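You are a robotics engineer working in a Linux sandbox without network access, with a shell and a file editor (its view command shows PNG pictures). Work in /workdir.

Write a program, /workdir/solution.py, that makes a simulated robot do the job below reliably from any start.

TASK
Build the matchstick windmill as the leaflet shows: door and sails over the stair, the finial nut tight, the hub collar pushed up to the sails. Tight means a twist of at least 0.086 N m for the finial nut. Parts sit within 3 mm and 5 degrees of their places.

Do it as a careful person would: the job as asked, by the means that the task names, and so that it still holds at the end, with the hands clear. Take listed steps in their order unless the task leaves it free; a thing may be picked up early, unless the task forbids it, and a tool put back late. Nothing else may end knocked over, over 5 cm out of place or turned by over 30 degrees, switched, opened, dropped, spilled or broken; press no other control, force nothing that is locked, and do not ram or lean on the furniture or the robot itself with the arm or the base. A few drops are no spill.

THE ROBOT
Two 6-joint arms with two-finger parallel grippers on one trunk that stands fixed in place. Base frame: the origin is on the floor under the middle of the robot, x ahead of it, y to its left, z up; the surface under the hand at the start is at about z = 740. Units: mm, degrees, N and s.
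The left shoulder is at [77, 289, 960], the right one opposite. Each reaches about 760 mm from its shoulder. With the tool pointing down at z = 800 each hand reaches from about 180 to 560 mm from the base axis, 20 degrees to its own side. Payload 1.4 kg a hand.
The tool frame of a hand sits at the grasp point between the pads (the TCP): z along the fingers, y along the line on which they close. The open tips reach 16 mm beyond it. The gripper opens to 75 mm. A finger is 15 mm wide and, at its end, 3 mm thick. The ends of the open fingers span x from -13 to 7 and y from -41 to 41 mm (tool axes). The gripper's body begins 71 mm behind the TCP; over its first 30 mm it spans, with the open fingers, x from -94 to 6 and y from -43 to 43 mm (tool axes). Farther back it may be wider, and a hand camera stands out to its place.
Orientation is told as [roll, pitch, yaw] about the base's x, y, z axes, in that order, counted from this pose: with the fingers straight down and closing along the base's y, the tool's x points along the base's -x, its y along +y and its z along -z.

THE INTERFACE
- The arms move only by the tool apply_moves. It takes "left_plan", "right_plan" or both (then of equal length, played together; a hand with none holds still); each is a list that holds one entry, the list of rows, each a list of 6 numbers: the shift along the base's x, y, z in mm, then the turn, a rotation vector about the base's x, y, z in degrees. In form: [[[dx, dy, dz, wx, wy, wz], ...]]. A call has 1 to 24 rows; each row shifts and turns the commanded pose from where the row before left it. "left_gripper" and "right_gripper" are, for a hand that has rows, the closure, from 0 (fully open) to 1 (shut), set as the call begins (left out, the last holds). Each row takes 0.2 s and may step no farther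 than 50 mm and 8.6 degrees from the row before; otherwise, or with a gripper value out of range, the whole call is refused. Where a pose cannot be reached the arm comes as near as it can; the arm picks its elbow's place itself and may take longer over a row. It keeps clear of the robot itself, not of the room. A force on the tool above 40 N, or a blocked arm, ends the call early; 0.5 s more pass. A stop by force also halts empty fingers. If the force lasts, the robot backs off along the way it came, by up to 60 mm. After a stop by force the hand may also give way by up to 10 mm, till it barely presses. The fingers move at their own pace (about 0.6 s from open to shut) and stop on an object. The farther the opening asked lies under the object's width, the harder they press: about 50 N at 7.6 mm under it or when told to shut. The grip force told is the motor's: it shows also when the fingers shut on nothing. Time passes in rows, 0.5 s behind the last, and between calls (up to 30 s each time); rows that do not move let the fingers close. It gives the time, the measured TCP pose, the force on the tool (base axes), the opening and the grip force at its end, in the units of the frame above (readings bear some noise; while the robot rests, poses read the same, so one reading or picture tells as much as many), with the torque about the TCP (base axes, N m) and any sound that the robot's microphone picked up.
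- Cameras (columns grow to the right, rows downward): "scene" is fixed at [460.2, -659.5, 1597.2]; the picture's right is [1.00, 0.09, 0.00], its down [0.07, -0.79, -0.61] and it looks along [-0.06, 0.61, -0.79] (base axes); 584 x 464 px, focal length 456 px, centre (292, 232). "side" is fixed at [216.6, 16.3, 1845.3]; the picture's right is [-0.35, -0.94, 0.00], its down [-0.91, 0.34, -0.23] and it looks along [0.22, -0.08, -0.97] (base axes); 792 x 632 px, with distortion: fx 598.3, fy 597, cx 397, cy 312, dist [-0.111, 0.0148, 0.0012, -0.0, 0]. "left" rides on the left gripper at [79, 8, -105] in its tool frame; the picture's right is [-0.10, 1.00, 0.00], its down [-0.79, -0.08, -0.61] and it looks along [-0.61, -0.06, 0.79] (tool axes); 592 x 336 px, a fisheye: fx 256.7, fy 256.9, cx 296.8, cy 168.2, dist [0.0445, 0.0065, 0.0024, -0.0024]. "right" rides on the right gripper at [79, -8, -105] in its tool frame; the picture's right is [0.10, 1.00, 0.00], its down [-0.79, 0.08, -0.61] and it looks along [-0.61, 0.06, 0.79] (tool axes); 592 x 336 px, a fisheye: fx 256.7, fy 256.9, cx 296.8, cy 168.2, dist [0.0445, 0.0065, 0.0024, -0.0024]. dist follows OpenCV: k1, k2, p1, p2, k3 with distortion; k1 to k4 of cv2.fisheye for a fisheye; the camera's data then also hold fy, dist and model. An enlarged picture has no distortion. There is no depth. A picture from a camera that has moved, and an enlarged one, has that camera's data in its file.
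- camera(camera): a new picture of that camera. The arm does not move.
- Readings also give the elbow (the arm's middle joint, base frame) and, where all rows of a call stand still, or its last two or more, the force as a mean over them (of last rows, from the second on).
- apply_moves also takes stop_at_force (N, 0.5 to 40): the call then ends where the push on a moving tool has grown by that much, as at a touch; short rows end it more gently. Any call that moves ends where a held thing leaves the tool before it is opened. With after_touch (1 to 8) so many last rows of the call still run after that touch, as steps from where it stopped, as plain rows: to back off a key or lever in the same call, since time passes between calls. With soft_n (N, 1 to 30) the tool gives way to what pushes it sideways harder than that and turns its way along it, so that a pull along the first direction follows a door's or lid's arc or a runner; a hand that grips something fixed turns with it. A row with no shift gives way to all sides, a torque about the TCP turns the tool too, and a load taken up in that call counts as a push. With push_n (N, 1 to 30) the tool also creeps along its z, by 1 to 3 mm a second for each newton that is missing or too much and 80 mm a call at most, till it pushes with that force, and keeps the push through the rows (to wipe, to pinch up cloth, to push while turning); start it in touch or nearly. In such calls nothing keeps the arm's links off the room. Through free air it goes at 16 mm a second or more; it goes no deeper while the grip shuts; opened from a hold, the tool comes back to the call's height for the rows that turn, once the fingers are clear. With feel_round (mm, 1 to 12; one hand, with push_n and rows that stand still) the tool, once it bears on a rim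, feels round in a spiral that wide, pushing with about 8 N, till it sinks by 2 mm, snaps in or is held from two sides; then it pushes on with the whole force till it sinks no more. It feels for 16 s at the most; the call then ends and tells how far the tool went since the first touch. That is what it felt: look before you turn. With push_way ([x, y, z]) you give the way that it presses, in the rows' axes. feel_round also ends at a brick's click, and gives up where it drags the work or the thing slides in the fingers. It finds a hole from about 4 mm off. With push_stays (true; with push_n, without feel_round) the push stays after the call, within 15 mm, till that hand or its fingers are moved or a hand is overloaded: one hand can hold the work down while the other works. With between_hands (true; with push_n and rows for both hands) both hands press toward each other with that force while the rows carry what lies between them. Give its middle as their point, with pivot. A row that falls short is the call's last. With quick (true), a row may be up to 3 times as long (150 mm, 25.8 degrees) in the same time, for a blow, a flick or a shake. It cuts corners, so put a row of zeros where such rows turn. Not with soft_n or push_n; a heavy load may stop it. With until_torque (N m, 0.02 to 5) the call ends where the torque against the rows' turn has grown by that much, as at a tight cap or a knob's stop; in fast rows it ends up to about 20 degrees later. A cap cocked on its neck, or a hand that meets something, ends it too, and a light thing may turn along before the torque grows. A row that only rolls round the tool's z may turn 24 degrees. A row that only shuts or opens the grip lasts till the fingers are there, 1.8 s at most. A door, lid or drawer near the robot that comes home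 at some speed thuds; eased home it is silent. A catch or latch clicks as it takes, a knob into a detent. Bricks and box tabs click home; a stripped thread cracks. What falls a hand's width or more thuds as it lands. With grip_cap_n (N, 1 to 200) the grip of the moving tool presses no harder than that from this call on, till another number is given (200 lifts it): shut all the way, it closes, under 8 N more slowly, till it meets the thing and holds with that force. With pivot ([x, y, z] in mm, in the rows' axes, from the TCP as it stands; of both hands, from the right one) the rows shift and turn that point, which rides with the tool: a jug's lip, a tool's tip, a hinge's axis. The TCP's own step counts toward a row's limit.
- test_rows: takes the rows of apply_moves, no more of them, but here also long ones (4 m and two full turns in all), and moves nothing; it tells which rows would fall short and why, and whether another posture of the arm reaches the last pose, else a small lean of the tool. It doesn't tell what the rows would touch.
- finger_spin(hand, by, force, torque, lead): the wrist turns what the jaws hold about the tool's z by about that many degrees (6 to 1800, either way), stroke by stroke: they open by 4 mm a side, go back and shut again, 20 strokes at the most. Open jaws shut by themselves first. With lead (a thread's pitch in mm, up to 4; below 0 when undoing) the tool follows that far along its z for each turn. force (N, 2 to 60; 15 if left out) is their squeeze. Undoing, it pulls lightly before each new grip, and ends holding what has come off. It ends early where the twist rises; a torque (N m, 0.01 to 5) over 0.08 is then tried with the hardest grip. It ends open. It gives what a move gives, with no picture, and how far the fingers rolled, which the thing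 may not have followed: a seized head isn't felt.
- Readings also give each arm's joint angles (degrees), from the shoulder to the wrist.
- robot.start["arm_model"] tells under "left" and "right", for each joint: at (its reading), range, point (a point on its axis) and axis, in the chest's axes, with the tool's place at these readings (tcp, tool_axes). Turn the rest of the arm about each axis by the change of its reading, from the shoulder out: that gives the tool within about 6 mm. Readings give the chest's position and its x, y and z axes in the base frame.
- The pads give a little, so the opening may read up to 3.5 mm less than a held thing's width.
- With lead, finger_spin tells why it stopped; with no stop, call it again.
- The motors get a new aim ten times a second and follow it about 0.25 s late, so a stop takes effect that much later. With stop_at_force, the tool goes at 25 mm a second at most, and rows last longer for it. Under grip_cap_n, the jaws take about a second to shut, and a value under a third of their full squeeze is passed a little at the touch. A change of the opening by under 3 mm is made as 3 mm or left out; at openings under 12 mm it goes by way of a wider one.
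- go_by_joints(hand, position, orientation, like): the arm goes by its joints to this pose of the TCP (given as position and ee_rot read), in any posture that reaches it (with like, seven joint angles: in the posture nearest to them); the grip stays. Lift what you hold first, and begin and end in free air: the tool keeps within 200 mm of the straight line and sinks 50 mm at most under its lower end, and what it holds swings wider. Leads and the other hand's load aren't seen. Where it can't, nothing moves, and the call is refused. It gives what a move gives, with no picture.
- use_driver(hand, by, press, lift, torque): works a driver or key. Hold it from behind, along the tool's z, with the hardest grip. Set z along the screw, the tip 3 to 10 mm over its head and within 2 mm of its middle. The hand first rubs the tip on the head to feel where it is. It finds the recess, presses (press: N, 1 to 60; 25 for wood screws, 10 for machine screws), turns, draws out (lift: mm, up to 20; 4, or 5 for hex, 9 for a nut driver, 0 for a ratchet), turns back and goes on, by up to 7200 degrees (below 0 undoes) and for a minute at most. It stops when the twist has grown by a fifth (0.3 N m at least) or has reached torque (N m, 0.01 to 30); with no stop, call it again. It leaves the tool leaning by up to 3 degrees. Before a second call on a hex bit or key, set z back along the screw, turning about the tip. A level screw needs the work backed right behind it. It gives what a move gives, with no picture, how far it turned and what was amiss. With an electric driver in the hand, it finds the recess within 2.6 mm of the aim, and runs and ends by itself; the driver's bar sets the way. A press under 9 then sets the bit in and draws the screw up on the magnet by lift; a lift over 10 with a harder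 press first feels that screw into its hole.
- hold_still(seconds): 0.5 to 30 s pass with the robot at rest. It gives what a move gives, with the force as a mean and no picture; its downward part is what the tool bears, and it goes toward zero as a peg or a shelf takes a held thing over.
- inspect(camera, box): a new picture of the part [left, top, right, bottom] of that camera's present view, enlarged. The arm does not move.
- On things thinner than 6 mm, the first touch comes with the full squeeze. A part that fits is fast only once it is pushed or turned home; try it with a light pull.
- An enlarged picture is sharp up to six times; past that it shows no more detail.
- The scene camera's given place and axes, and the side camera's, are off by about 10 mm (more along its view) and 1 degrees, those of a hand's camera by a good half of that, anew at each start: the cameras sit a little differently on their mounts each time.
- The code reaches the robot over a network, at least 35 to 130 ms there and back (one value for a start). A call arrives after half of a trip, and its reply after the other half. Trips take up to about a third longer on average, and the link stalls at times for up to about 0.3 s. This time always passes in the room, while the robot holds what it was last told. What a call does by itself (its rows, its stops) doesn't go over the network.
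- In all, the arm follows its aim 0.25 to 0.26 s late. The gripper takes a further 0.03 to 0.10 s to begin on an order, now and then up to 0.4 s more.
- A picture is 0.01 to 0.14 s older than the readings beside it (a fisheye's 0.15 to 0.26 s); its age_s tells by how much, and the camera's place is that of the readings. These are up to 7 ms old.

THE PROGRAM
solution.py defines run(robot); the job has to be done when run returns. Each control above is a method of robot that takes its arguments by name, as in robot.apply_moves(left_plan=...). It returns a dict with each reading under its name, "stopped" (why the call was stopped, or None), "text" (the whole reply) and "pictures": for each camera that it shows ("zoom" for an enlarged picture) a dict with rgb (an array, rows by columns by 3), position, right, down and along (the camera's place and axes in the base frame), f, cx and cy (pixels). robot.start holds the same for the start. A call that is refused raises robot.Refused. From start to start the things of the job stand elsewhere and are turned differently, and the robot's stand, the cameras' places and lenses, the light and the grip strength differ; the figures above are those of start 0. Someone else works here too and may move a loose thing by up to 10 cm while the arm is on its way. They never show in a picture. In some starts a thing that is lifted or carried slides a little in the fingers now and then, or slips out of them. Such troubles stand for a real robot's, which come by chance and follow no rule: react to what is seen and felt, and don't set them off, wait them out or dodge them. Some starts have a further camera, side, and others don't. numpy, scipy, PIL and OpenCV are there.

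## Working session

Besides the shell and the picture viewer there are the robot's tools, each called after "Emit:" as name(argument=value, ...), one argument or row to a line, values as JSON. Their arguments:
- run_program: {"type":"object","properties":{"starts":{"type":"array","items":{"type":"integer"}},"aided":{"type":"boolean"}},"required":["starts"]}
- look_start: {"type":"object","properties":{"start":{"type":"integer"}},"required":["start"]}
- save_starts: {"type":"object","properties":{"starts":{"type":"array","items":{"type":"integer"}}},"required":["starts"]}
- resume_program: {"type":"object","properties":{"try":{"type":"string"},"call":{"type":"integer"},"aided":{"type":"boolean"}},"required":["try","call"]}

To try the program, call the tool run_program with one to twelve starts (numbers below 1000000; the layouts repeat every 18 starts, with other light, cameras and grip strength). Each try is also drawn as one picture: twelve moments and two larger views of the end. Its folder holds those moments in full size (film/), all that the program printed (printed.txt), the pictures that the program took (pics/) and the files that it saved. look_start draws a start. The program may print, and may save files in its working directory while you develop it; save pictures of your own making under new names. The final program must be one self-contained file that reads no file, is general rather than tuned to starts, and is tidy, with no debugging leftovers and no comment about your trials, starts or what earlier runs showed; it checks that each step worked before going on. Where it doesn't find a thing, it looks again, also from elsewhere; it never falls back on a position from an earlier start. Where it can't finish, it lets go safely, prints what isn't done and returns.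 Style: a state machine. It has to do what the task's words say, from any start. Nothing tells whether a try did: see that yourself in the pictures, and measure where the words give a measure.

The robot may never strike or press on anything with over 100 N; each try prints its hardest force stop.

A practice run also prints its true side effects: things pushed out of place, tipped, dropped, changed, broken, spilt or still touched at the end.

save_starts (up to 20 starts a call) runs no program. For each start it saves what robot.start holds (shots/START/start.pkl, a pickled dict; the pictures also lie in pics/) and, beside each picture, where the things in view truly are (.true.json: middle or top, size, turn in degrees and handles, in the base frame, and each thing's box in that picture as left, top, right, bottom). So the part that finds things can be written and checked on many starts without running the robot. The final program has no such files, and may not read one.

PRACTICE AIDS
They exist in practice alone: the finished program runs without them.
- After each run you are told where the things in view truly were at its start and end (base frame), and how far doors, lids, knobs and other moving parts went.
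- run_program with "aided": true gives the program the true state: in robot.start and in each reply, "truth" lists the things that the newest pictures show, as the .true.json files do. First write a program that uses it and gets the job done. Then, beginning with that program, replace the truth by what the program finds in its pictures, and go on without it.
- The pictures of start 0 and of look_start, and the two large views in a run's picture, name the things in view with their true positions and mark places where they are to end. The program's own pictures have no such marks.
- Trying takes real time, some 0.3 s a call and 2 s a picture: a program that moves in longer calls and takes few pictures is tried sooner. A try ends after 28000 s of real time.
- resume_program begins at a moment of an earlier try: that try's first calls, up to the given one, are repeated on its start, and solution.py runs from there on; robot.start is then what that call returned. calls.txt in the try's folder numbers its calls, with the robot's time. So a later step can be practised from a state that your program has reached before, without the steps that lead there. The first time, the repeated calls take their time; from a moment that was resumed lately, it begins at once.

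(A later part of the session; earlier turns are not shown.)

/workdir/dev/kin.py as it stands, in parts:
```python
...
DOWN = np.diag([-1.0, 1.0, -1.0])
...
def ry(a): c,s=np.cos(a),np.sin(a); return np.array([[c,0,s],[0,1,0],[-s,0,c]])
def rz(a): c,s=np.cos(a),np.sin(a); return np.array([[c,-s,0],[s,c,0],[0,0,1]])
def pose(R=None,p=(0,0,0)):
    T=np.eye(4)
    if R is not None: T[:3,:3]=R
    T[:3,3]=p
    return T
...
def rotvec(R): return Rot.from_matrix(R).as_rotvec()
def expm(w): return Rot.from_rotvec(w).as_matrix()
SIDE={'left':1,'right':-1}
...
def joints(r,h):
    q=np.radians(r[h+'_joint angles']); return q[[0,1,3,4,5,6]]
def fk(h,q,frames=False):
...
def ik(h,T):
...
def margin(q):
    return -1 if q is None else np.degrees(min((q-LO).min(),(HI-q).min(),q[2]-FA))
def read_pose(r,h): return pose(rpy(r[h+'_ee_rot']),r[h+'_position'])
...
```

Emit:
run_program(
  starts=[0],
)

```text
start 0: the program ran to its end; ended at 89 s after 109 calls; force stops 0; side effects: none; picture: runs/003_start0/film.png
truly, at the start (base frame, mm): door tier middle [522.0, 294.0, 772.0], turned -36.0 degrees; wide tier middle [306.0, 31.0, 768.0], turned -115.0 degrees; mill gallery middle [343.0, 188.0, 766.0], turned 92.0 degrees; medium tier middle [562.0, 138.0, 772.0], turned -32.0 degrees; narrow tier middle [513.0, 434.0, 772.0], turned -128.0 degrees; door stair middle [599.0, 263.0, 758.0], turned -99.0 degrees; mill head middle [529.0, -172.0, 781.0], turned -40.0 degrees; mill roof middle [594.0, -401.0, 759.0], turned 0.0 degrees; tail vane middle [543.0, -335.0, 778.0], turned -90.0 degrees; wind shaft middle [401.0, -110.0, 760.0], turned -90.0 degrees; sail arm middle [493.0, -302.0, 764.0], turned -94.0 degrees; sail arm middle [374.0,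 -245.0, 818.0], turned 178.0 degrees; hub collar middle [374.0, -340.0, 763.0], turned -90.0 degrees; finial nut middle [557.0, -95.0, 761.0], turned -7.0 degrees; rubbing cork middle [319.0, -532.0, 771.0], turned -90.0 degrees; burnisher middle [389.0, -532.0, 779.0], turned -90.0 degrees
truly, at the end (base frame, mm): door tier middle [522.0, 294.0, 772.0], turned -36.0 degrees; wide tier middle [306.0, 31.0, 768.0], turned -115.0 degrees; mill gallery middle [343.0, 188.0, 766.0], turned 92.0 degrees; medium tier middle [562.0, 138.0, 772.0], turned -32.0 degrees; narrow tier middle [513.0, 434.0, 772.0], turned -128.0 degrees; door stair middle [599.0, 263.0, 758.0], turned -99.0 degrees; mill head middle [529.0, -172.0, 781.0], turned -40.0 degrees; mill roof middle [594.0, -401.0, 759.0], turned 0.0 degrees; tail vane middle [543.0, -335.0, 778.0], turned -90.0 degrees; wind shaft middle [401.0, -110.0, 760.0], turned -90.0 degrees; sail arm middle [493.0, -302.0, 764.0], turned -94.0 degrees; sail arm middle [374.0, -245.0, 818.0], turned 178.0 degrees; hub collar middle [374.0, -340.0, 763.0], turned -90.0 degrees; finial nut middle [557.0, -95.0, 761.0], turned -7.0 degrees; rubbing cork middle [319.0, -532.0, 771.0], turned -90.0 degrees; windmill kit board middle [474.0, 30.0, 759.0], turned -90.0 degrees
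e 0.36
[0.0, 0.0, 0.0, 0.0, -0.5, 0.0] 72.2 [314.1, 112.6, 865.8] [0.2, 1.3, -0.4] [32.0, 23.4, 0.0, 103.0, 54.8, 89.5, 31.5] [3.2, -0.8, 0.2] None 0.34
[0.0, 0.0, 0.0, 0.0, -0.5, 0.0] 73.0 [314.8, 112.1, 865.7] [0.2, 1.1, -0.5] [32.0, 23.4, 0.0, 103.0, 54.6, 89.6, 31.5] [3.2, -1.8, -0.4] None 0.34
[0.0, 0.0, 0.0, 0.0, 0.0, 0.5] 73.8 [315.2, 112.0, 865.5] [0.2, 1.0, -0.5] [32.1, 23.4, 0.0, 103.1, 54.5, 89.7, 31.6] [2.8, -2.2, -0.2] None 0.48
[0.0, 0.0, 0.0, 0.0, 0.0, 0.5] 74.6 [314.3, 112.3, 864.1] [0.4, 1.0, 0.0] [32.1, 23.4, 0.0, 103.4, 54.3, 89.8, 32.0] [2.8, -1.4, -0.6] None 0.34
[0.0, 0.0, 0.0, 0.0, 0.0, 0.5] 75.4 [314.5, 112.4, 864.1] [0.5, 1.0, 0.4] [32.0, 23.4, 0.0, 103.4, 54.3, 89.9, 32.5] [2.8, -1.5, 0.1] None 0.34
[0.0, 0.0, 0.0, 0.0, 0.0, 0.5] 76.2 [314.1, 113.0, 863.8] [0.5, 1.0, 0.8] [31.9, 23.3, 0.0, 103.6, 54.2, 89.8, 32.7] [3.3, -1.6, -0.5] None 0.34
[0.0, 0.0, 0.0, 0.0, 0.0, 0.5] 77.0 [314.4, 112.5, 863.5] [0.4, 1.0, 1.2] [31.9, 23.3, 0.0, 103.7, 54.0, 89.8, 33.2] [3.4, -1.8, -1.2] None 0.34
[0.0, 0.0, 0.0, 0.0, 0.0, 0.5] 77.8 [313.7, 113.1, 862.9] [0.5, 1.0, 1.8] [31.9, 23.3, 0.0, 103.9, 54.0, 89.8, 33.6] [3.5, -2.1, -0.5] None 0.35
[0.0, 0.0, 0.0, 0.0, 0.0, -0.5] 78.6 [313.6, 113.1, 863.0] [0.5, 1.1, 1.8] [31.9, 23.3, 0.0, 103.9, 54.0, 89.8, 33.7] [2.6, -1.4, -1.0] None 0.34
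[0.0, 0.0, 0.0, 0.0, 0.0, -0.5] 79.4 [313.6, 113.0, 862.9] [0.5, 1.0, 1.7] [31.9, 23.3, 0.0, 103.9, 54.0, 89.8, 33.6] [2.9, -0.7, 0.5] None 0.47
[0.0, 0.0, 0.0, 0.0, 0.0, -0.5] 80.2 [313.4, 112.6, 862.9] [0.5, 1.0, 1.6] [32.0, 23.3, 0.0, 103.9, 54.0, 89.8, 33.6] [2.8, -2.0, 0.2] None 0.34
[0.0, 0.0, 0.0, 0.0, 0.0, -0.5] 81.0 [313.2, 112.8, 862.9] [0.5, 1.0, 1.2] [32.0, 23.3, 0.0, 103.9, 54.0, 89.8, 33.2] [2.5, -1.0, -0.3] None 0.34
[0.0, 0.0, 0.0, 0.0, 0.0, -0.5] 81.8 [313.1, 112.8, 862.9] [0.5, 1.1, 0.8] [32.0, 23.2, 0.0, 103.9, 54.0, 89.8, 32.8] [2.0, -1.7, -0.9] None 0.34
[0.0, 0.0, 0.0, 0.0, 0.0, -0.5] 82.5 [313.2, 113.1, 862.9] [0.5, 1.0, 0.4] [32.0, 23.2, 0.0, 103.9, 54.0, 89.8, 32.4] [2.1, -2.5, -0.6] None 0.35
[0, 0, 24, 0, 0, 0] 87.9 [310.7, 115.1, 881.3] [0.8, 1.6, 0.2] [32.0, 21.7, 0.0, 101.7, 58.4, 89.8, 32.2] [-0.4, -0.9, -1.2] None 2.08
cam 0.9938695430755615
zoom 0.8136684894561768 (592, 592, 3) 2.65 times; it has an f, cx and cy of its own
cam 0.6688642501831055
zoom 0.6918604373931885 (592, 592, 3) 2.65 times; it has an f, cx and cy of its own
cam 0.6035294532775879
zoom 0.6998968124389648 (592, 592, 3) 2.65 times; it has an f, cx and cy of its own
```

```bash
cd /workdir; d=$(ls -d runs/* | tail -1); ls $d; cat $d/printed.txt
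```

```text
calls.txt
film
film.png
log.pkl
pics
printed.txt
solution.py
/workdir/runs/003_start0 ['.link', 'solution.py', 'printed.txt', 'pics'] True solution.py 2
[0, 0, 0, 0, 0, 0] 0.8 [314.9, 113.4, 967.5] [0.2, 0.0, -0.3] [32.1, 17.8, 0.0, 86.8, 75.6, 90.2, 31.8] [-0.1, -0.4, -0.4] None 0.34
[0, 0, 0, 0, 0, 0] 1.6 [314.9, 113.4, 967.5] [0.2, 0.0, -0.3] [32.1, 17.8, 0.0, 86.8, 75.6, 90.2, 31.8] [-0.2, 0.6, 0.4] None 0.33
[0, 0, 0, 0, 0, 0] 2.4 [314.9, 113.4, 967.5] [0.2, 0.0, -0.3] [32.1, 17.8, 0.0, 86.8, 75.6, 90.2, 31.8] [-0.4, 0.2, -0.3] None 0.34
[0, 0, -100, 0, 0, 0] 4.0 [313.2, 113.2, 875.3] [0.2, 0.0, -0.3] [32.3, 21.3, 0.0, 103.4, 55.3, 90.2, 31.9] [0.1, 0.7, 0.8] None 0.69
[0, 0, 0, 0, 0, 0] 4.7 [316.4, 111.0, 874.4] [-0.3, -0.8, -0.4] [32.3, 21.3, 0.0, 103.5, 54.4, 90.2, 31.9] [-1.3, 0.8, 1.0] None 0.33
[0, 0, 0, 0, 0, 0] 6.3 [316.3, 111.0, 874.3] [-0.2, -0.8, -0.4] [32.3, 21.3, 0.0, 103.5, 54.4, 90.2, 31.9] [-0.5, 1.0, 0.5] None 0.62
[1.0, 0.0, 0.0, 0.0, 0.0, 0.0] 7.1 [316.4, 111.7, 873.9] [-0.2, -0.7, -0.3] [32.2, 21.4, 0.0, 103.5, 54.4, 90.2, 31.9] [-2.0, 1.6, 0.9] None 0.48
[1.0, 0.0, 0.0, 0.0, 0.0, 0.0] 7.9 [316.3, 112.0, 873.2] [-0.1, -0.6, -0.2] [32.1, 21.6, 0.0, 103.5, 54.4, 90.2, 31.9] [-1.8, 1.6, 1.2] None 0.33
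[1.0, 0.0, 0.0, 0.0, 0.0, 0.0] 8.7 [316.5, 112.5, 872.8] [-0.1, -0.5, -0.2] [32.1, 21.7, 0.0, 103.5, 54.4, 90.2, 31.9] [-2.0, 1.0, 1.3] None 0.34
[1.0, 0.0, 0.0, 0.0, 0.0, 0.0] 9.5 [316.0, 112.8, 871.1] [0.1, -0.3, -0.2] [32.0, 22.0, 0.0, 103.5, 54.4, 90.2, 31.9] [-2.8, 1.1, 0.3] None 0.34
[1.0, 0.0, 0.0, 0.0, 0.0, 0.0] 10.3 [315.9, 113.0, 870.6] [0.2, -0.1, -0.2] [32.0, 22.1, 0.0, 103.5, 54.4, 90.2, 31.9] [-4.0, 1.6, 0.7] None 0.34
[1.0, 0.0, 0.0, 0.0, 0.0, 0.0] 11.1 [316.0, 113.4, 870.1] [0.2, -0.1, -0.2] [32.0, 22.2, 0.0, 103.5, 54.4, 90.2, 31.8] [-2.4, 2.1, -0.1] None 0.34
[1.0, 0.0, 0.0, 0.0, 0.0, 0.0] 11.9 [316.9, 113.0, 870.0] [0.2, -0.1, -0.2] [32.0, 22.3, 0.0, 103.3, 54.4, 90.2, 31.8] [-3.7, 1.7, -0.4] None 0.34
[1.0, 0.0, 0.0, 0.0, 0.0, 0.0] 12.7 [318.0, 113.1, 870.3] [0.2, -0.2, -0.2] [31.9, 22.4, 0.0, 103.1, 54.4, 90.2, 31.7] [-4.3, 2.2, 0.4] None 0.48
[1.0, 0.0, 0.0, 0.0, 0.0, 0.0] 13.5 [319.7, 113.4, 869.2] [0.2, -0.1, -0.2] [31.7, 22.8, 0.0, 102.8, 54.4, 90.2, 31.5] [-3.6, 2.5, -0.2] None 0.34
[1.0, 0.0, 0.0, 0.0, 0.0, 0.0] 14.3 [321.0, 112.6, 869.2] [0.1, -0.3, -0.2] [31.7, 23.0, 0.0, 102.4, 54.4, 90.2, 31.5] [-3.1, 0.9, 1.0] None 0.34
[-1.0, 0.0, 0.0, 0.0, 0.0, 0.0] 15.1 [321.2, 112.6, 869.3] [0.1, -0.3, -0.2] [31.7, 23.0, 0.0, 102.4, 54.4, 90.2, 31.5] [-2.0, 1.4, -1.1] None 0.34
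[-1.0, 0.0, 0.0, 0.0, 0.0, 0.0] 15.9 [321.2, 112.5, 869.4] [0.1, -0.3, -0.2] [31.7, 23.0, 0.0, 102.4, 54.4, 90.2, 31.5] [-1.7, 1.2, 0.0] None 0.35
[-1.0, 0.0, 0.0, 0.0, 0.0, 0.0] 16.7 [321.3, 112.4, 869.4] [0.1, -0.3, -0.2] [31.7, 23.0, 0.0, 102.4, 54.4, 90.2, 31.5] [-1.4, 0.1, 1.0] None 0.34
[-1.0, 0.0, 0.0, 0.0, 0.0, 0.0] 17.5 [321.2, 112.2, 869.5] [0.1, -0.3, -0.2] [31.7, 23.0, 0.0, 102.4, 54.4, 90.2, 31.5] [-0.2, -0.1, 0.1] None 0.34
[-1.0, 0.0, 0.0, 0.0, 0.0, 0.0] 18.3 [321.4, 111.8, 869.5] [0.1, -0.3, -0.2] [31.8, 23.0, 0.0, 102.4, 54.4, 90.2, 31.6] [0.0, -0.1, 1.1] None 0.46
[-1.0, 0.0, 0.0, 0.0, 0.0, 0.0] 19.1 [321.3, 111.4, 869.5] [0.0, -0.4, -0.3] [31.8, 23.0, 0.0, 102.4, 54.3, 90.2, 31.6] [1.9, -0.3, 0.9] None 0.35
[-1.0, 0.0, 0.0, 0.0, 0.0, 0.0] 19.8 [319.8, 112.3, 868.6] [0.2, -0.1, -0.3] [31.9, 23.0, 0.0, 102.7, 54.3, 90.2, 31.6] [1.5, -0.4, 0.5] None 0.34
[-1.0, 0.0, 0.0, 0.0, 0.0, 0.0] 20.6 [318.3, 112.3, 868.1] [0.3, 0.0, -0.4] [32.0, 23.0, 0.0, 102.9, 54.4, 90.2, 31.6] [1.4, -1.0, 0.1] None 0.35
[-1.0, 0.0, 0.0, 0.0, 0.0, 0.0] 21.4 [317.0, 112.9, 867.1] [0.4, 0.3, -0.4] [32.0, 22.9, 0.0, 103.2, 54.3, 90.2, 31.6] [3.4, -1.7, 0.5] None 0.35
[-1.0, 0.0, 0.0, 0.0, 0.0, 0.0] 22.2 [315.9, 113.3, 866.4] [0.5, 0.4, -0.4] [32.0, 22.9, 0.0, 103.4, 54.3, 90.2, 31.6] [2.6, -1.8, 0.6] None 0.35
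[0.0, 1.0, 0.0, 0.0, 0.0, 0.0] 23.0 [315.3, 114.2, 865.7] [0.6, 0.5, -0.4] [32.0, 22.9, 0.0, 103.6, 54.2, 90.2, 31.6] [2.2, -1.6, 0.6] None 0.34
[0.0, 1.0, 0.0, 0.0, 0.0, 0.0] 23.8 [315.2, 114.4, 865.7] [0.6, 0.5, -0.3] [32.0, 22.9, 0.0, 103.6, 54.2, 90.2, 31.6] [2.6, -1.8, 0.1] None 0.46
[0.0, 1.0, 0.0, 0.0, 0.0, 0.0] 24.6 [315.7, 114.8, 865.4] [0.6, 0.5, -0.3] [31.9, 22.9, 0.0, 103.6, 54.1, 90.2, 31.6] [2.1, -1.1, -0.1] None 0.35
[0.0, 1.0, 0.0, 0.0, 0.0, 0.0] 25.4 [314.3, 116.0, 864.3] [0.7, 0.7, -0.2] [31.8, 22.9, 0.0, 104.0, 54.0, 90.2, 31.6] [3.9, -2.6, -0.5] None 0.36
[0.0, 1.0, 0.0, 0.0, 0.0, 0.0] 26.2 [314.5, 116.2, 864.3] [0.7, 0.7, -0.2] [31.7, 22.9, 0.0, 104.1, 54.0, 90.2, 31.6] [1.8, -2.0, 0.2] None 0.35
[0.0, 1.0, 0.0, 0.0, 0.0, 0.0] 27.0 [313.2, 117.5, 863.3] [0.8, 0.9, -0.2] [31.7, 22.8, 0.0, 104.4, 54.0, 90.2, 31.5] [1.9, -2.6, -1.1] None 0.36
[0.0, 1.0, 0.0, 0.0, 0.0, 0.0] 27.8 [313.3, 117.8, 863.5] [0.8, 0.9, -0.2] [31.6, 22.7, 0.0, 104.4, 54.0, 90.2, 31.5] [3.6, -2.0, -0.1] None 0.34
[0.0, 1.0, 0.0, 0.0, 0.0, 0.0] 28.6 [313.4, 119.2, 863.1] [0.8, 0.9, -0.1] [31.4, 22.7, 0.0, 104.6, 53.9, 90.2, 31.3] [3.1, -3.1, -0.7] None 0.35
[0.0, 1.0, 0.0, 0.0, 0.0, 0.0] 29.4 [312.3, 120.6, 863.2] [0.9, 1.0, -0.2] [31.3, 22.5, 0.0, 105.1, 53.8, 90.2, 31.2] [2.6, -2.4, -1.5] None 0.47
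[0.0, 1.0, 0.0, 0.0, 0.0, 0.0] 30.1 [312.7, 121.3, 863.5] [0.8, 0.9, -0.1] [31.2, 22.4, 0.0, 105.1, 53.8, 90.2, 31.1] [3.2, -1.8, -0.1] None 0.34
[0.0, -1.0, 0.0, 0.0, 0.0, 0.0] 30.9 [312.6, 121.3, 863.6] [0.8, 0.9, -0.1] [31.2, 22.4, 0.0, 105.1, 53.8, 90.2, 31.1] [2.0, -1.4, -0.6] None 0.35
[0.0, -1.0, 0.0, 0.0, 0.0, 0.0] 31.7 [312.5, 121.3, 863.6] [0.8, 0.9, -0.1] [31.2, 22.4, 0.0, 105.1, 53.8, 90.2, 31.1] [1.5, -1.8, -0.2] None 0.57
[0.0, -1.0, 0.0, 0.0, 0.0, 0.0] 32.5 [312.4, 121.0, 863.5] [0.8, 0.9, -0.2] [31.3, 22.4, 0.0, 105.1, 53.8, 90.2, 31.1] [1.9, -1.2, -0.3] None 0.35
[0.0, -1.0, 0.0, 0.0, 0.0, 0.0] 33.3 [312.2, 120.4, 863.3] [0.8, 0.9, -0.3] [31.4, 22.4, 0.0, 105.1, 53.8, 90.2, 31.1] [1.6, -1.4, -0.8] None 0.36
[0.0, -1.0, 0.0, 0.0, 0.0, 0.0] 34.1 [311.9, 120.1, 863.2] [0.8, 0.9, -0.3] [31.4, 22.4, 0.0, 105.1, 53.8, 90.2, 31.1] [0.0, 0.4, -0.9] None 0.35
[0.0, -1.0, 0.0, 0.0, 0.0, 0.0] 34.9 [311.9, 119.9, 863.3] [0.8, 0.9, -0.3] [31.5, 22.4, 0.0, 105.1, 53.8, 90.2, 31.1] [0.1, 0.3, -0.8] None 0.49
[0.0, -1.0, 0.0, 0.0, 0.0, 0.0] 35.7 [311.5, 119.6, 863.4] [0.8, 0.9, -0.4] [31.5, 22.4, 0.0, 105.1, 53.8, 90.2, 31.2] [0.1, 0.2, -1.5] None 0.35
[0.0, -1.0, 0.0, 0.0, 0.0, 0.0] 36.5 [311.4, 119.4, 863.4] [0.8, 0.9, -0.4] [31.6, 22.4, 0.0, 105.0, 53.8, 90.2, 31.2] [-0.3, 1.8, -2.1] None 0.36
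[0.0, -1.0, 0.0, 0.0, 0.0, 0.0] 37.3 [311.3, 119.1, 863.3] [0.8, 0.9, -0.5] [31.7, 22.4, 0.0, 105.0, 53.8, 90.2, 31.2] [-0.9, 1.8, -0.5] None 0.35
[0.0, -1.0, 0.0, 0.0, 0.0, 0.0] 38.1 [312.2, 118.1, 863.8] [0.7, 0.8, -0.5] [31.7, 22.4, 0.0, 104.9, 53.8, 90.2, 31.2] [-1.3, 1.9, -1.4] None 0.35
[0.0, 0.0, 1.0, 0.0, 0.0, 0.0] 38.9 [312.7, 117.8, 864.2] [0.7, 0.7, -0.5] [31.7, 22.4, 0.0, 104.7, 53.8, 90.2, 31.2] [-1.4, 2.2, -1.0] None 0.35
[0.0, 0.0, 1.0, 0.0, 0.0, 0.0] 39.7 [312.4, 117.5, 864.6] [0.7, 0.7, -0.5] [31.8, 22.4, 0.0, 104.7, 53.9, 90.2, 31.3] [-1.5, 1.3, -1.2] None 0.35
[0.0, 0.0, 1.0, 0.0, 0.0, 0.0] 40.5 [312.2, 117.3, 865.1] [0.7, 0.7, -0.5] [31.8, 22.4, 0.0, 104.5, 54.0, 90.2, 31.3] [-1.2, 1.1, -1.1] None 0.52
[0.0, 0.0, 1.0, 0.0, 0.0, 0.0] 41.2 [311.8, 117.5, 865.3] [0.7, 0.8, -0.5] [31.8, 22.4, 0.0, 104.5, 54.2, 90.2, 31.4] [-0.8, 0.8, -1.6] None 0.37
[0.0, 0.0, 1.0, 0.0, 0.0, 0.0] 42.0 [312.4, 117.0, 866.5] [0.7, 0.7, -0.5] [31.8, 22.3, 0.0, 104.3, 54.4, 90.2, 31.3] [-0.3, 0.5, -2.4] None 0.39
[0.0, 0.0, 1.0, 0.0, 0.0, 0.0] 42.8 [311.9, 117.4, 867.0] [0.8, 0.9, -0.5] [31.8, 22.3, 0.0, 104.2, 54.6, 90.2, 31.3] [-1.3, 0.9, -1.4] None 0.38
[0.0, 0.0, 1.0, 0.0, 0.0, 0.0] 43.6 [312.2, 117.3, 868.2] [0.8, 0.9, -0.5] [31.8, 22.3, 0.0, 103.9, 54.9, 90.2, 31.3] [-0.3, 1.3, -2.5] None 0.36
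[0.0, 0.0, 1.0, 0.0, 0.0, 0.0] 44.4 [312.8, 116.7, 869.2] [0.7, 0.8, -0.5] [31.9, 22.3, 0.0, 103.7, 55.1, 90.2, 31.4] [-0.7, 1.2, -1.3] None 0.35
[0.0, 0.0, 1.0, 0.0, 0.0, 0.0] 45.2 [312.3, 117.0, 869.4] [0.8, 0.9, -0.5] [31.9, 22.3, 0.0, 103.7, 55.2, 90.2, 31.4] [-0.7, 1.0, -1.7] None 0.35
[0.0, 0.0, 1.0, 0.0, 0.0, 0.0] 46.0 [312.8, 117.0, 870.1] [0.9, 1.0, -0.5] [31.8, 22.3, 0.0, 103.5, 55.5, 90.2, 31.3] [0.2, 0.1, -1.4] None 0.51
[0.0, 0.0, -1.0, 0.0, 0.0, 0.0] 46.8 [312.7, 116.9, 870.2] [0.8, 1.0, -0.5] [31.9, 22.3, 0.0, 103.4, 55.5, 90.2, 31.4] [0.9, 0.9, -0.9] None 0.38
[0.0, 0.0, -1.0, 0.0, 0.0, 0.0] 47.6 [312.8, 116.8, 870.3] [0.8, 0.9, -0.5] [31.9, 22.3, 0.0, 103.4, 55.5, 90.2, 31.4] [0.5, 1.2, -1.9] None 0.37
[0.0, 0.0, -1.0, 0.0, 0.0, 0.0] 48.4 [313.0, 116.6, 870.2] [0.8, 0.9, -0.5] [31.9, 22.3, 0.0, 103.4, 55.4, 90.2, 31.4] [0.5, 0.0, -0.4] None 0.38
[0.0, 0.0, -1.0, 0.0, 0.0, 0.0] 49.2 [313.1, 116.5, 870.1] [0.8, 0.9, -0.5] [31.9, 22.3, 0.0, 103.4, 55.4, 90.2, 31.4] [0.2, 0.3, -0.8] None 0.37
[0.0, 0.0, -1.0, 0.0, 0.0, 0.0] 50.0 [313.4, 116.0, 870.0] [0.7, 0.8, -0.5] [31.9, 22.3, 0.0, 103.4, 55.3, 90.2, 31.4] [1.5, -0.1, -0.3] None 0.36
[0.0, 0.0, -1.0, 0.0, 0.0, 0.0] 50.8 [313.5, 116.0, 870.0] [0.7, 0.7, -0.5] [31.9, 22.3, 0.0, 103.5, 55.2, 90.2, 31.4] [1.0, 0.2, 0.1] None 0.37
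[0.0, 0.0, -1.0, 0.0, 0.0, 0.0] 51.5 [314.4, 115.2, 870.0] [0.6, 0.5, -0.5] [31.9, 22.3, 0.0, 103.5, 55.0, 90.2, 31.4] [1.1, -0.3, 0.1] None 0.5
[0.0, 0.0, -1.0, 0.0, 0.0, 0.0] 52.3 [315.1, 114.8, 869.7] [0.4, 0.3, -0.5] [31.9, 22.3, 0.0, 103.5, 54.7, 90.2, 31.4] [1.0, -0.2, 0.4] None 0.37
[0.0, 0.0, -1.0, 0.0, 0.0, 0.0] 53.1 [316.2, 114.3, 869.5] [0.3, 0.1, -0.5] [31.9, 22.3, 0.0, 103.5, 54.4, 90.2, 31.4] [2.4, -0.8, 0.4] None 0.36
[0.0, 0.0, -1.0, 0.0, 0.0, 0.0] 53.9 [316.6, 113.8, 869.1] [0.2, -0.1, -0.5] [31.9, 22.3, 0.0, 103.5, 54.2, 90.2, 31.4] [1.7, -0.9, 1.3] None 0.37
[0.0, 0.0, 0.0, 0.5, 0.0, 0.0] 54.7 [316.1, 113.4, 869.0] [0.3, -0.1, -0.7] [32.1, 22.3, 0.0, 103.5, 54.2, 90.3, 31.4] [1.0, 0.1, 1.5] None 0.36
[0.0, 0.0, 0.0, 0.5, 0.0, 0.0] 55.5 [315.8, 112.9, 869.0] [0.5, -0.1, -0.4] [32.3, 22.3, 0.0, 103.5, 54.3, 90.5, 31.8] [-0.5, 0.9, -0.7] None 0.36
[0.0, 0.0, 0.0, 0.5, 0.0, 0.0] 56.3 [315.7, 113.8, 868.7] [0.8, -0.2, -0.4] [32.3, 22.4, 0.0, 103.5, 54.4, 90.8, 31.9] [-0.8, 1.4, 0.2] None 0.36
[0.0, 0.0, 0.0, 0.5, 0.0, 0.0] 57.1 [314.5, 114.5, 868.7] [1.5, -0.2, -0.6] [32.6, 22.4, 0.0, 103.5, 54.8, 91.4, 32.0] [-2.3, 2.3, -0.7] None 0.51
[0.0, 0.0, 0.0, 0.5, 0.0, 0.0] 57.9 [313.4, 115.1, 868.8] [1.9, -0.1, -0.7] [32.8, 22.4, 0.0, 103.5, 55.0, 91.7, 32.1] [-2.2, 1.6, -0.3] None 0.35
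[0.0, 0.0, 0.0, 0.5, 0.0, 0.0] 58.7 [313.6, 114.7, 869.9] [2.2, -0.1, -0.4] [32.9, 22.4, 0.0, 103.2, 55.5, 91.9, 32.5] [-3.4, 3.1, 0.3] None 0.35
[0.0, 0.0, 0.0, -0.5, 0.0, 0.0] 59.5 [313.7, 115.2, 870.0] [2.4, -0.2, -0.4] [32.9, 22.4, 0.0, 103.1, 55.5, 92.1, 32.5] [-3.1, 2.0, 0.3] None 0.35
[0.0, 0.0, 0.0, -0.5, 0.0, 0.0] 60.3 [314.0, 114.9, 870.0] [2.3, -0.3, -0.4] [32.9, 22.4, 0.0, 103.1, 55.5, 92.0, 32.5] [-1.1, 1.4, -0.4] None 0.35
[0.0, 0.0, 0.0, -0.5, 0.0, 0.0] 61.0 [314.1, 115.7, 870.0] [2.1, -0.2, -0.2] [32.7, 22.4, 0.0, 103.1, 55.4, 91.8, 32.4] [-2.3, 1.4, -0.2] None 0.35
[0.0, 0.0, 0.0, -0.5, 0.0, 0.0] 61.8 [316.0, 114.1, 870.0] [1.6, -0.5, -0.1] [32.5, 22.4, 0.0, 103.1, 54.9, 91.6, 32.4] [0.4, -0.7, 0.3] None 0.36
[0.0, 0.0, 0.0, -0.5, 0.0, 0.0] 62.6 [316.6, 113.2, 869.7] [1.3, -0.6, -0.1] [32.6, 22.4, 0.0, 103.2, 54.7, 91.4, 32.4] [0.7, -0.9, 0.6] None 0.47
[0.0, 0.0, 0.0, -0.5, 0.0, 0.0] 63.4 [316.8, 111.6, 869.4] [0.7, -0.5, -0.1] [32.5, 22.4, 0.0, 103.3, 54.2, 90.9, 32.4] [1.5, -1.4, 0.4] None 0.37
[0.0, 0.0, 0.0, 0.0, 0.5, 0.0] 64.2 [316.9, 112.3, 869.4] [0.3, -0.3, -0.3] [32.2, 22.4, 0.0, 103.3, 54.2, 90.4, 31.9] [0.0, -0.8, 0.4] None 0.36
[0.0, 0.0, 0.0, 0.0, 0.5, 0.0] 65.0 [316.2, 112.5, 869.5] [0.3, 0.0, -0.3] [32.2, 22.4, 0.0, 103.3, 54.4, 90.2, 31.8] [-2.5, 0.6, 0.1] None 0.35
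[0.0, 0.0, 0.0, 0.0, 0.5, 0.0] 65.8 [314.5, 112.9, 869.6] [0.1, 0.5, -0.2] [32.0, 22.4, 0.0, 103.3, 54.8, 89.8, 31.8] [-3.6, 1.6, 0.6] None 0.35
[0.0, 0.0, 0.0, 0.0, 0.5, 0.0] 66.6 [314.1, 113.1, 869.0] [0.2, 1.2, -0.1] [31.9, 23.0, 0.0, 102.9, 55.3, 89.5, 31.8] [-3.3, 1.6, -0.5] None 0.36
[0.0, 0.0, 0.0, 0.0, 0.5, 0.0] 67.4 [313.3, 113.5, 869.4] [0.3, 1.6, -0.3] [31.8, 23.1, 0.0, 102.7, 55.8, 89.4, 31.5] [-3.1, 1.5, -1.0] None 0.37
[0.0, 0.0, 0.0, 0.0, 0.5, 0.0] 68.2 [313.7, 113.2, 869.1] [0.4, 1.9, -0.4] [31.8, 23.5, 0.0, 102.2, 56.1, 89.3, 31.4] [-3.5, 1.7, -0.7] None 0.48
[0.0, 0.0, 0.0, 0.0, -0.5, 0.0] 69.0 [313.6, 113.2, 869.8] [0.4, 2.0, -0.4] [31.8, 23.5, 0.0, 102.1, 56.4, 89.3, 31.5] [-2.6, 0.5, -0.2] None 0.34
[0.0, 0.0, 0.0, 0.0, -0.5, 0.0] 69.8 [313.9, 112.9, 869.8] [0.4, 1.9, -0.4] [31.9, 23.5, 0.0, 102.1, 56.3, 89.4, 31.5] [-1.0, 0.3, 0.3] None 0.34
[0.0, 0.0, 0.0, 0.0, -0.5, 0.0] 70.7 [315.0, 112.3, 868.3] [0.2, 1.4, -0.4] [31.9, 23.5, 0.0, 102.4, 55.5, 89.4, 31.5] [0.7, -0.5, 0.4] None 0.4
[0.0, 0.0, 0.0, 0.0, -0.5, 0.0] 71.5 [315.3, 111.8, 867.9] [0.1, 1.2, -0.4] [32.0, 23.4, 0.0, 102.5, 55.2, 89.5, 31.5] [2.5, -1.1, 0.4] None 0.36
[0.0, 0.0, 0.0, 0.0, -0.5, 0.0] 72.2 [314.1, 112.6, 865.8] [0.2, 1.3, -0.4] [32.0, 23.4, 0.0, 103.0, 54.8, 89.5, 31.5] [3.2, -0.8, 0.2] None 0.34
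[0.0, 0.0, 0.0, 0.0, -0.5, 0.0] 73.0 [314.8, 112.1, 865.7] [0.2, 1.1, -0.5] [32.0, 23.4, 0.0, 103.0, 54.6, 89.6, 31.5] [3.2, -1.8, -0.4] None 0.34
[0.0, 0.0, 0.0, 0.0, 0.0, 0.5] 73.8 [315.2, 112.0, 865.5] [0.2, 1.0, -0.5] [32.1, 23.4, 0.0, 103.1, 54.5, 89.7, 31.6] [2.8, -2.2, -0.2] None 0.48
[0.0, 0.0, 0.0, 0.0, 0.0, 0.5] 74.6 [314.3, 112.3, 864.1] [0.4, 1.0, 0.0] [32.1, 23.4, 0.0, 103.4, 54.3, 89.8, 32.0] [2.8, -1.4, -0.6] None 0.34
[0.0, 0.0, 0.0, 0.0, 0.0, 0.5] 75.4 [314.5, 112.4, 864.1] [0.5, 1.0, 0.4] [32.0, 23.4, 0.0, 103.4, 54.3, 89.9, 32.5] [2.8, -1.5, 0.1] None 0.34
[0.0, 0.0, 0.0, 0.0, 0.0, 0.5] 76.2 [314.1, 113.0, 863.8] [0.5, 1.0, 0.8] [31.9, 23.3, 0.0, 103.6, 54.2, 89.8, 32.7] [3.3, -1.6, -0.5] None 0.34
[0.0, 0.0, 0.0, 0.0, 0.0, 0.5] 77.0 [314.4, 112.5, 863.5] [0.4, 1.0, 1.2] [31.9, 23.3, 0.0, 103.7, 54.0, 89.8, 33.2] [3.4, -1.8, -1.2] None 0.34
[0.0, 0.0, 0.0, 0.0, 0.0, 0.5] 77.8 [313.7, 113.1, 862.9] [0.5, 1.0, 1.8] [31.9, 23.3, 0.0, 103.9, 54.0, 89.8, 33.6] [3.5, -2.1, -0.5] None 0.35
[0.0, 0.0, 0.0, 0.0, 0.0, -0.5] 78.6 [313.6, 113.1, 863.0] [0.5, 1.1, 1.8] [31.9, 23.3, 0.0, 103.9, 54.0, 89.8, 33.7] [2.6, -1.4, -1.0] None 0.34
[0.0, 0.0, 0.0, 0.0, 0.0, -0.5] 79.4 [313.6, 113.0, 862.9] [0.5, 1.0, 1.7] [31.9, 23.3, 0.0, 103.9, 54.0, 89.8, 33.6] [2.9, -0.7, 0.5] None 0.47
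[0.0, 0.0, 0.0, 0.0, 0.0, -0.5] 80.2 [313.4, 112.6, 862.9] [0.5, 1.0, 1.6] [32.0, 23.3, 0.0, 103.9, 54.0, 89.8, 33.6] [2.8, -2.0, 0.2] None 0.34
[0.0, 0.0, 0.0, 0.0, 0.0, -0.5] 81.0 [313.2, 112.8, 862.9] [0.5, 1.0, 1.2] [32.0, 23.3, 0.0, 103.9, 54.0, 89.8, 33.2] [2.5, -1.0, -0.3] None 0.34
[0.0, 0.0, 0.0, 0.0, 0.0, -0.5] 81.8 [313.1, 112.8, 862.9] [0.5, 1.1, 0.8] [32.0, 23.2, 0.0, 103.9, 54.0, 89.8, 32.8] [2.0, -1.7, -0.9] None 0.34
[0.0, 0.0, 0.0, 0.0, 0.0, -0.5] 82.5 [313.2, 113.1, 862.9] [0.5, 1.0, 0.4] [32.0, 23.2, 0.0, 103.9, 54.0, 89.8, 32.4] [2.1, -2.5, -0.6] None 0.35
[0, 0, 24, 0, 0, 0] 87.9 [310.7, 115.1, 881.3] [0.8, 1.6, 0.2] [32.0, 21.7, 0.0, 101.7, 58.4, 89.8, 32.2] [-0.4, -0.9, -1.2] None 2.08
cam 0.9938695430755615
zoom 0.8136684894561768 (592, 592, 3) 2.65 times; it has an f, cx and cy of its own
cam 0.6688642501831055
zoom 0.6918604373931885 (592, 592, 3) 2.65 times; it has an f, cx and cy of its own
cam 0.6035294532775879
zoom 0.6998968124389648 (592, 592, 3) 2.65 times; it has an f, cx and cy of its own
```

```bash
cd /workdir
cat > dev/fitk.py <<'EOF'
import sys; sys.path.insert(0,'/workdir/dev')
from kin import *
import pickle
np.set_printoptions(precision=2, suppress=True, linewidth=150)
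def jac(h,q):
    T=fk(h,q); J=np.zeros((6,6))
    for j in range(6):
        d=np.zeros(6); d[j]=1e-5; T2=fk(h,q+d)
        J[:3,j]=(T2[:3,3]-T[:3,3])/1e-5/1000; J[3:,j]=rotvec(T2[:3,:3]@T[:3,:3].T)/1e-5
    return J
log=pickle.load(open('runs/003_start0/log.pkl','rb'))
C=read_pose(log[0][1],'left'); E=[];Tq=[]
for rows,r in log:
    for w in rows:
        C[:3,3]+=w[:3]; C[:3,:3]=expm(np.radians(w[3:]))@C[:3,:3]
    q=joints(r,'left'); E.append(ik('left',C)-q); Tq.append(jac('left',q).T@np.r_[r['left_ft_force'],r['left_moment']])
E=np.array(E);Tq=np.array(Tq)
for j in range(6):
    p=np.polyfit(E[:,j],Tq[:,j],1); print(j,p,np.std(Tq[:,j]-np.polyval(p,E[:,j])).round(3),'err range',np.degrees(np.percentile(E[:,j],[0,10,90,100])))
EOF
python3 dev/fitk.py
cat > dev/basic.py <<'EOF'
from kin import *
MOUNT={h:pose(np.array([[-s*.098,-.787,-.609],[.9952,-s*.0775,-s*.060],[0,-.612,.791]]),(79.6,s*7.6,-104.4)) for h,s in SIDE.items()}
for h in MOUNT:
    u,_,v=np.linalg.svd(MOUNT[h][:3,:3]); MOUNT[h][:3,:3]=u@v
def tool(p,az=0,tilt=0,roll=0):
    a=np.radians([az,tilt,roll]); return pose(rz(a[0])@ry(-a[1])@DOWN@rz(a[2]),p)
class Basic:
    def __init__(s,robot):
        s.robot=robot; s.r=robot.start; s.cmd={h:read_pose(robot.start,h) for h in SIDE}
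    def rows(s,h,poses):
        out=[]
        for T in poses:
            C=s.cmd[h]; out.append(np.r_[T[:3,3]-C[:3,3],np.degrees(rotvec(T[:3,:3]@C[:3,:3].T))].tolist()); s.cmd[h]=T.copy()
        return out
    def play(s,h,poses,**k):
        for i in range(0,len(poses),24):
            s.r=s.robot.apply_moves(**{h+'_plan':[s.rows(h,poses[i:i+24])]},**k)
            if s.r['stopped']: print('STOP',s.r['stopped']); break
        return s.r
    def line(s,h,T,step=45,turn=8,**k):
        C=s.cmd[h]; d=T[:3,3]-C[:3,3]; w=rotvec(T[:3,:3]@C[:3,:3].T)
        n=max(1,int(np.ceil(max(np.linalg.norm(d)/step,np.degrees(np.linalg.norm(w))/turn))))
        return s.play(h,[pose(expm(w*t)@C[:3,:3],C[:3,3]+d*t) for t in np.arange(1,n+1)/n],**k)
    def jmove(s,h,T,**k):
        q0,q1=ik(h,s.cmd[h]),ik(h,T); n=1
        while True:
            P=[fk(h,q0+(q1-q0)*t) for t in np.arange(n+1)/n]
            if all(np.linalg.norm(a[:3,3]-b[:3,3])<45 and np.linalg.norm(rotvec(a[:3,:3]@b[:3,:3].T))<.14 for a,b in zip(P,P[1:])): break
            n+=1
        return s.play(h,P[1:]+[P[-1]],**k)
    def view(s,h,P,az,tilt,dist,roll=0,off=20):
        T=tool((0,0,0),az,tilt,roll); C=T@MOUNT[h]
        d=C[:3,:3]@np.array([0,-np.sin(np.radians(off)),np.cos(np.radians(off))])
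        T[:3,3]=np.array(P)-dist*d-C[:3,3]
        return T
EOF
cat > solution.py <<'EOF'
import sys, pickle; sys.path.insert(0,'/workdir/dev')
from basic import *
def run(robot):
    b=Basic(robot); log=[]
    things={}
    for t in robot.start['truth']:
        things[t['name']+('_up' if t['name']=='sail arm' and t['tilt']==90 else '')]=np.array(t['centre'])
    things['mill ground']=np.array([489,30,763.]); things['blocks']=np.array([450,-250,757.])
    for k in ('rubbing cork','burnisher','windmill kit board'): things.pop(k,None)
    for h in SIDE:
        for name,P in sorted(things.items(),key=lambda kv:kv[1][1]):
            if (P[1]>0)!=(h=='left'): continue
            az0=np.degrees(np.arctan2(P[1]-300*SIDE[h],P[0]-60)); far=np.hypot(P[1]-300*SIDE[h],P[0]-60)
            n=0
            for az,tilt,roll in ((az0,0,0),(az0,15,0),(az0,35,0),(az0+35,30,35),(az0-35,30,-35)):
                dist=260
                T=b.view(h,P,az,tilt,dist,0)
                while T[2,3]<(915 if h=='right' else 850):
                    dist+=10; T=b.view(h,P,az,tilt,dist,0)
                if margin(ik(h,T))<3 or (tilt==15 and n): continue
                n+=1
                r=b.jmove(h,T); c=robot.camera(camera=h)
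                tt=[t for t in c.get('truth',[]) if np.linalg.norm(np.array(t['centre'])-P)<3 and 'box' in t]
                if tt: bx=np.array(tt[0]['box']); ctr=(bx[:2]+bx[2:])/2; hw=max(bx[2:]-bx[:2])/2*1.15+4
                else: ctr=np.array([297,80]); hw=80
                hw=max(hw,30)
                box=np.clip([ctr[0]-hw,ctr[1]-hw,ctr[0]+hw,ctr[1]+hw],0,[592,336,592,336]).round().astype(int).tolist()
                z=robot.inspect(camera=h,box=box)
                log.append(dict(name=name,h=h,r=r,cmd=T,fish=c['pictures'][h],zoom=z['pictures']['zoom'],truth=c.get('truth')))
        b.jmove(h,tool((260,380*SIDE[h],980),0,10))
    pickle.dump(log,open('log.pkl','wb'))
    print(len(log))
EOF
```

```text
0 [-19.29  -0.05] 0.148 err range [-0.51 -0.4   0.29  0.39]
1 [6.57 0.08] 0.312 err range [-1.31 -1.2   0.99  1.23]
2 [-69.77  -0.08] 0.414 err range [-1.1  -0.93  0.66  1.03]
3 [47.44  0.06] 0.5 err range [-1.47 -0.49  0.49  0.71]
4 [2.93 0.02] 0.094 err range [-0.81 -0.35  0.37  0.78]
5 [-4.6  0. ] 0.067 err range [-0.71 -0.55  0.57  0.88]
```

Emit:
run_program(
  starts=[0],
  aided=true,
)

```text
start 0: the program ran to its end; ended at 150 s after 194 calls; force stops 0; side effects: none; picture: runs/004_start0/film.png
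truly, at the start (base frame, mm): door tier middle [522.0, 294.0, 772.0], turned -36.0 degrees; wide tier middle [306.0, 31.0, 768.0], turned -115.0 degrees; mill gallery middle [343.0, 188.0, 766.0], turned 92.0 degrees; medium tier middle [562.0, 138.0, 772.0], turned -32.0 degrees; narrow tier middle [513.0, 434.0, 772.0], turned -128.0 degrees; door stair middle [599.0, 263.0, 758.0], turned -99.0 degrees; mill head middle [529.0, -172.0, 781.0], turned -40.0 degrees; mill roof middle [594.0, -401.0, 759.0], turned 0.0 degrees; tail vane middle [543.0, -335.0, 778.0], turned -90.0 degrees; wind shaft middle [401.0, -110.0, 760.0], turned -90.0 degrees; sail arm middle [493.0, -302.0, 764.0], turned -94.0 degrees; sail arm middle [374.0, -245.0, 818.0], turned 178.0 degrees; hub collar middle [374.0, -340.0, 763.0], turned -90.0 degrees; finial nut middle [557.0, -95.0, 761.0], turned -7.0 degrees; rubbing cork middle [319.0, -532.0, 771.0], turned -90.0 degrees; burnisher middle [389.0, -532.0, 779.0], turned -90.0 degrees
truly, at the end (base frame, mm): door tier middle [522.0, 294.0, 772.0], turned -36.0 degrees; wide tier middle [306.0, 31.0, 768.0], turned -115.0 degrees; mill gallery middle [343.0, 188.0, 766.0], turned 92.0 degrees; medium tier middle [562.0, 138.0, 772.0], turned -32.0 degrees; narrow tier middle [513.0, 434.0, 772.0], turned -128.0 degrees; door stair middle [599.0, 263.0, 758.0], turned -99.0 degrees; mill head middle [529.0, -172.0, 781.0], turned -40.0 degrees; mill roof middle [594.0, -401.0, 759.0], turned 0.0 degrees; tail vane middle [543.0, -335.0, 778.0], turned -90.0 degrees; wind shaft middle [401.0, -110.0, 760.0], turned -90.0 degrees; sail arm middle [493.0, -302.0, 764.0], turned -94.0 degrees; sail arm middle [374.0, -245.0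, 818.0], turned 178.0 degrees; hub collar middle [374.0, -340.0, 763.0], turned -90.0 degrees; finial nut middle [557.0, -95.0, 761.0], turned -7.0 degrees; rubbing cork middle [319.0, -532.0, 771.0], turned -90.0 degrees; burnisher middle [389.0, -532.0, 779.0], turned -90.0 degrees
64
```

```bash
cd /workdir; cat > dev/mont.py <<'EOF'
import numpy as np, cv2
def montage(ims,path,cols=3,size=None,labels=None):
    if size: ims=[cv2.resize(np.ascontiguousarray(i),(size,int(round(size*i.shape[0]/i.shape[1]))),interpolation=cv2.INTER_AREA) for i in ims]
    h=max(i.shape[0] for i in ims); w=max(i.shape[1] for i in ims); rows=(len(ims)+cols-1)//cols
    W=np.zeros((h*rows,w*cols,3),np.uint8)
    for k,i in enumerate(ims):
        y,x=h*(k//cols),w*(k%cols); W[y:y+i.shape[0],x:x+i.shape[1]]=i
        if labels: cv2.putText(W,str(labels[k]),(x+4,y+16),0,.5,(0,0,0),3); cv2.putText(W,str(labels[k]),(x+4,y+16),0,.5,(255,255,0),1)
    cv2.imwrite(path,W[:,:,::-1])
EOF
python3 -c "
import sys,pickle; sys.path.insert(0,'dev')
from mont import *
L=pickle.load(open('runs/004_start0/log.pkl','rb'))
from collections import defaultdict
d=defaultdict(list)
for i,l in enumerate(L): d[l['name']].append(i)
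print(dict(d))
def M(names,f,cols=4):
    idx=[i for n in names for i in d[n][:4]]
    montage([L[i]['zoom']['rgb'] for i in idx],'tmp/'+f,cols,440,[f'{i} {L[i][\"name\"]}' for i in idx])
M(['door tier','wide tier','mill gallery'],'a.png')
M(['medium tier','narrow tier','door stair'],'b.png')
M(['mill head','mill roof','finial nut'],'c.png')
M(['wind shaft','hub collar','tail vane'],'d.png')
M(['sail arm','sail arm_up','mill ground'],'e.png')
"
```

```text
{'mill ground': [0, 1, 2, 3], 'wide tier': [4, 5, 6, 7], 'medium tier': [8, 9, 10, 11], 'mill gallery': [12, 13, 14, 15], 'door stair': [16, 17, 18, 19], 'door tier': [20, 21, 22, 23], 'narrow tier': [24, 25, 26, 27], 'mill roof': [28, 29, 30, 31], 'hub collar': [32, 33, 34, 35], 'tail vane': [36, 37, 38, 39], 'sail arm': [40, 41, 42, 43], 'blocks': [44, 45, 46, 47], 'sail arm_up': [48, 49, 50, 51], 'mill head': [52, 53, 54, 55], 'wind shaft': [56, 57, 58, 59], 'finial nut': [60, 61, 62, 63]}
```

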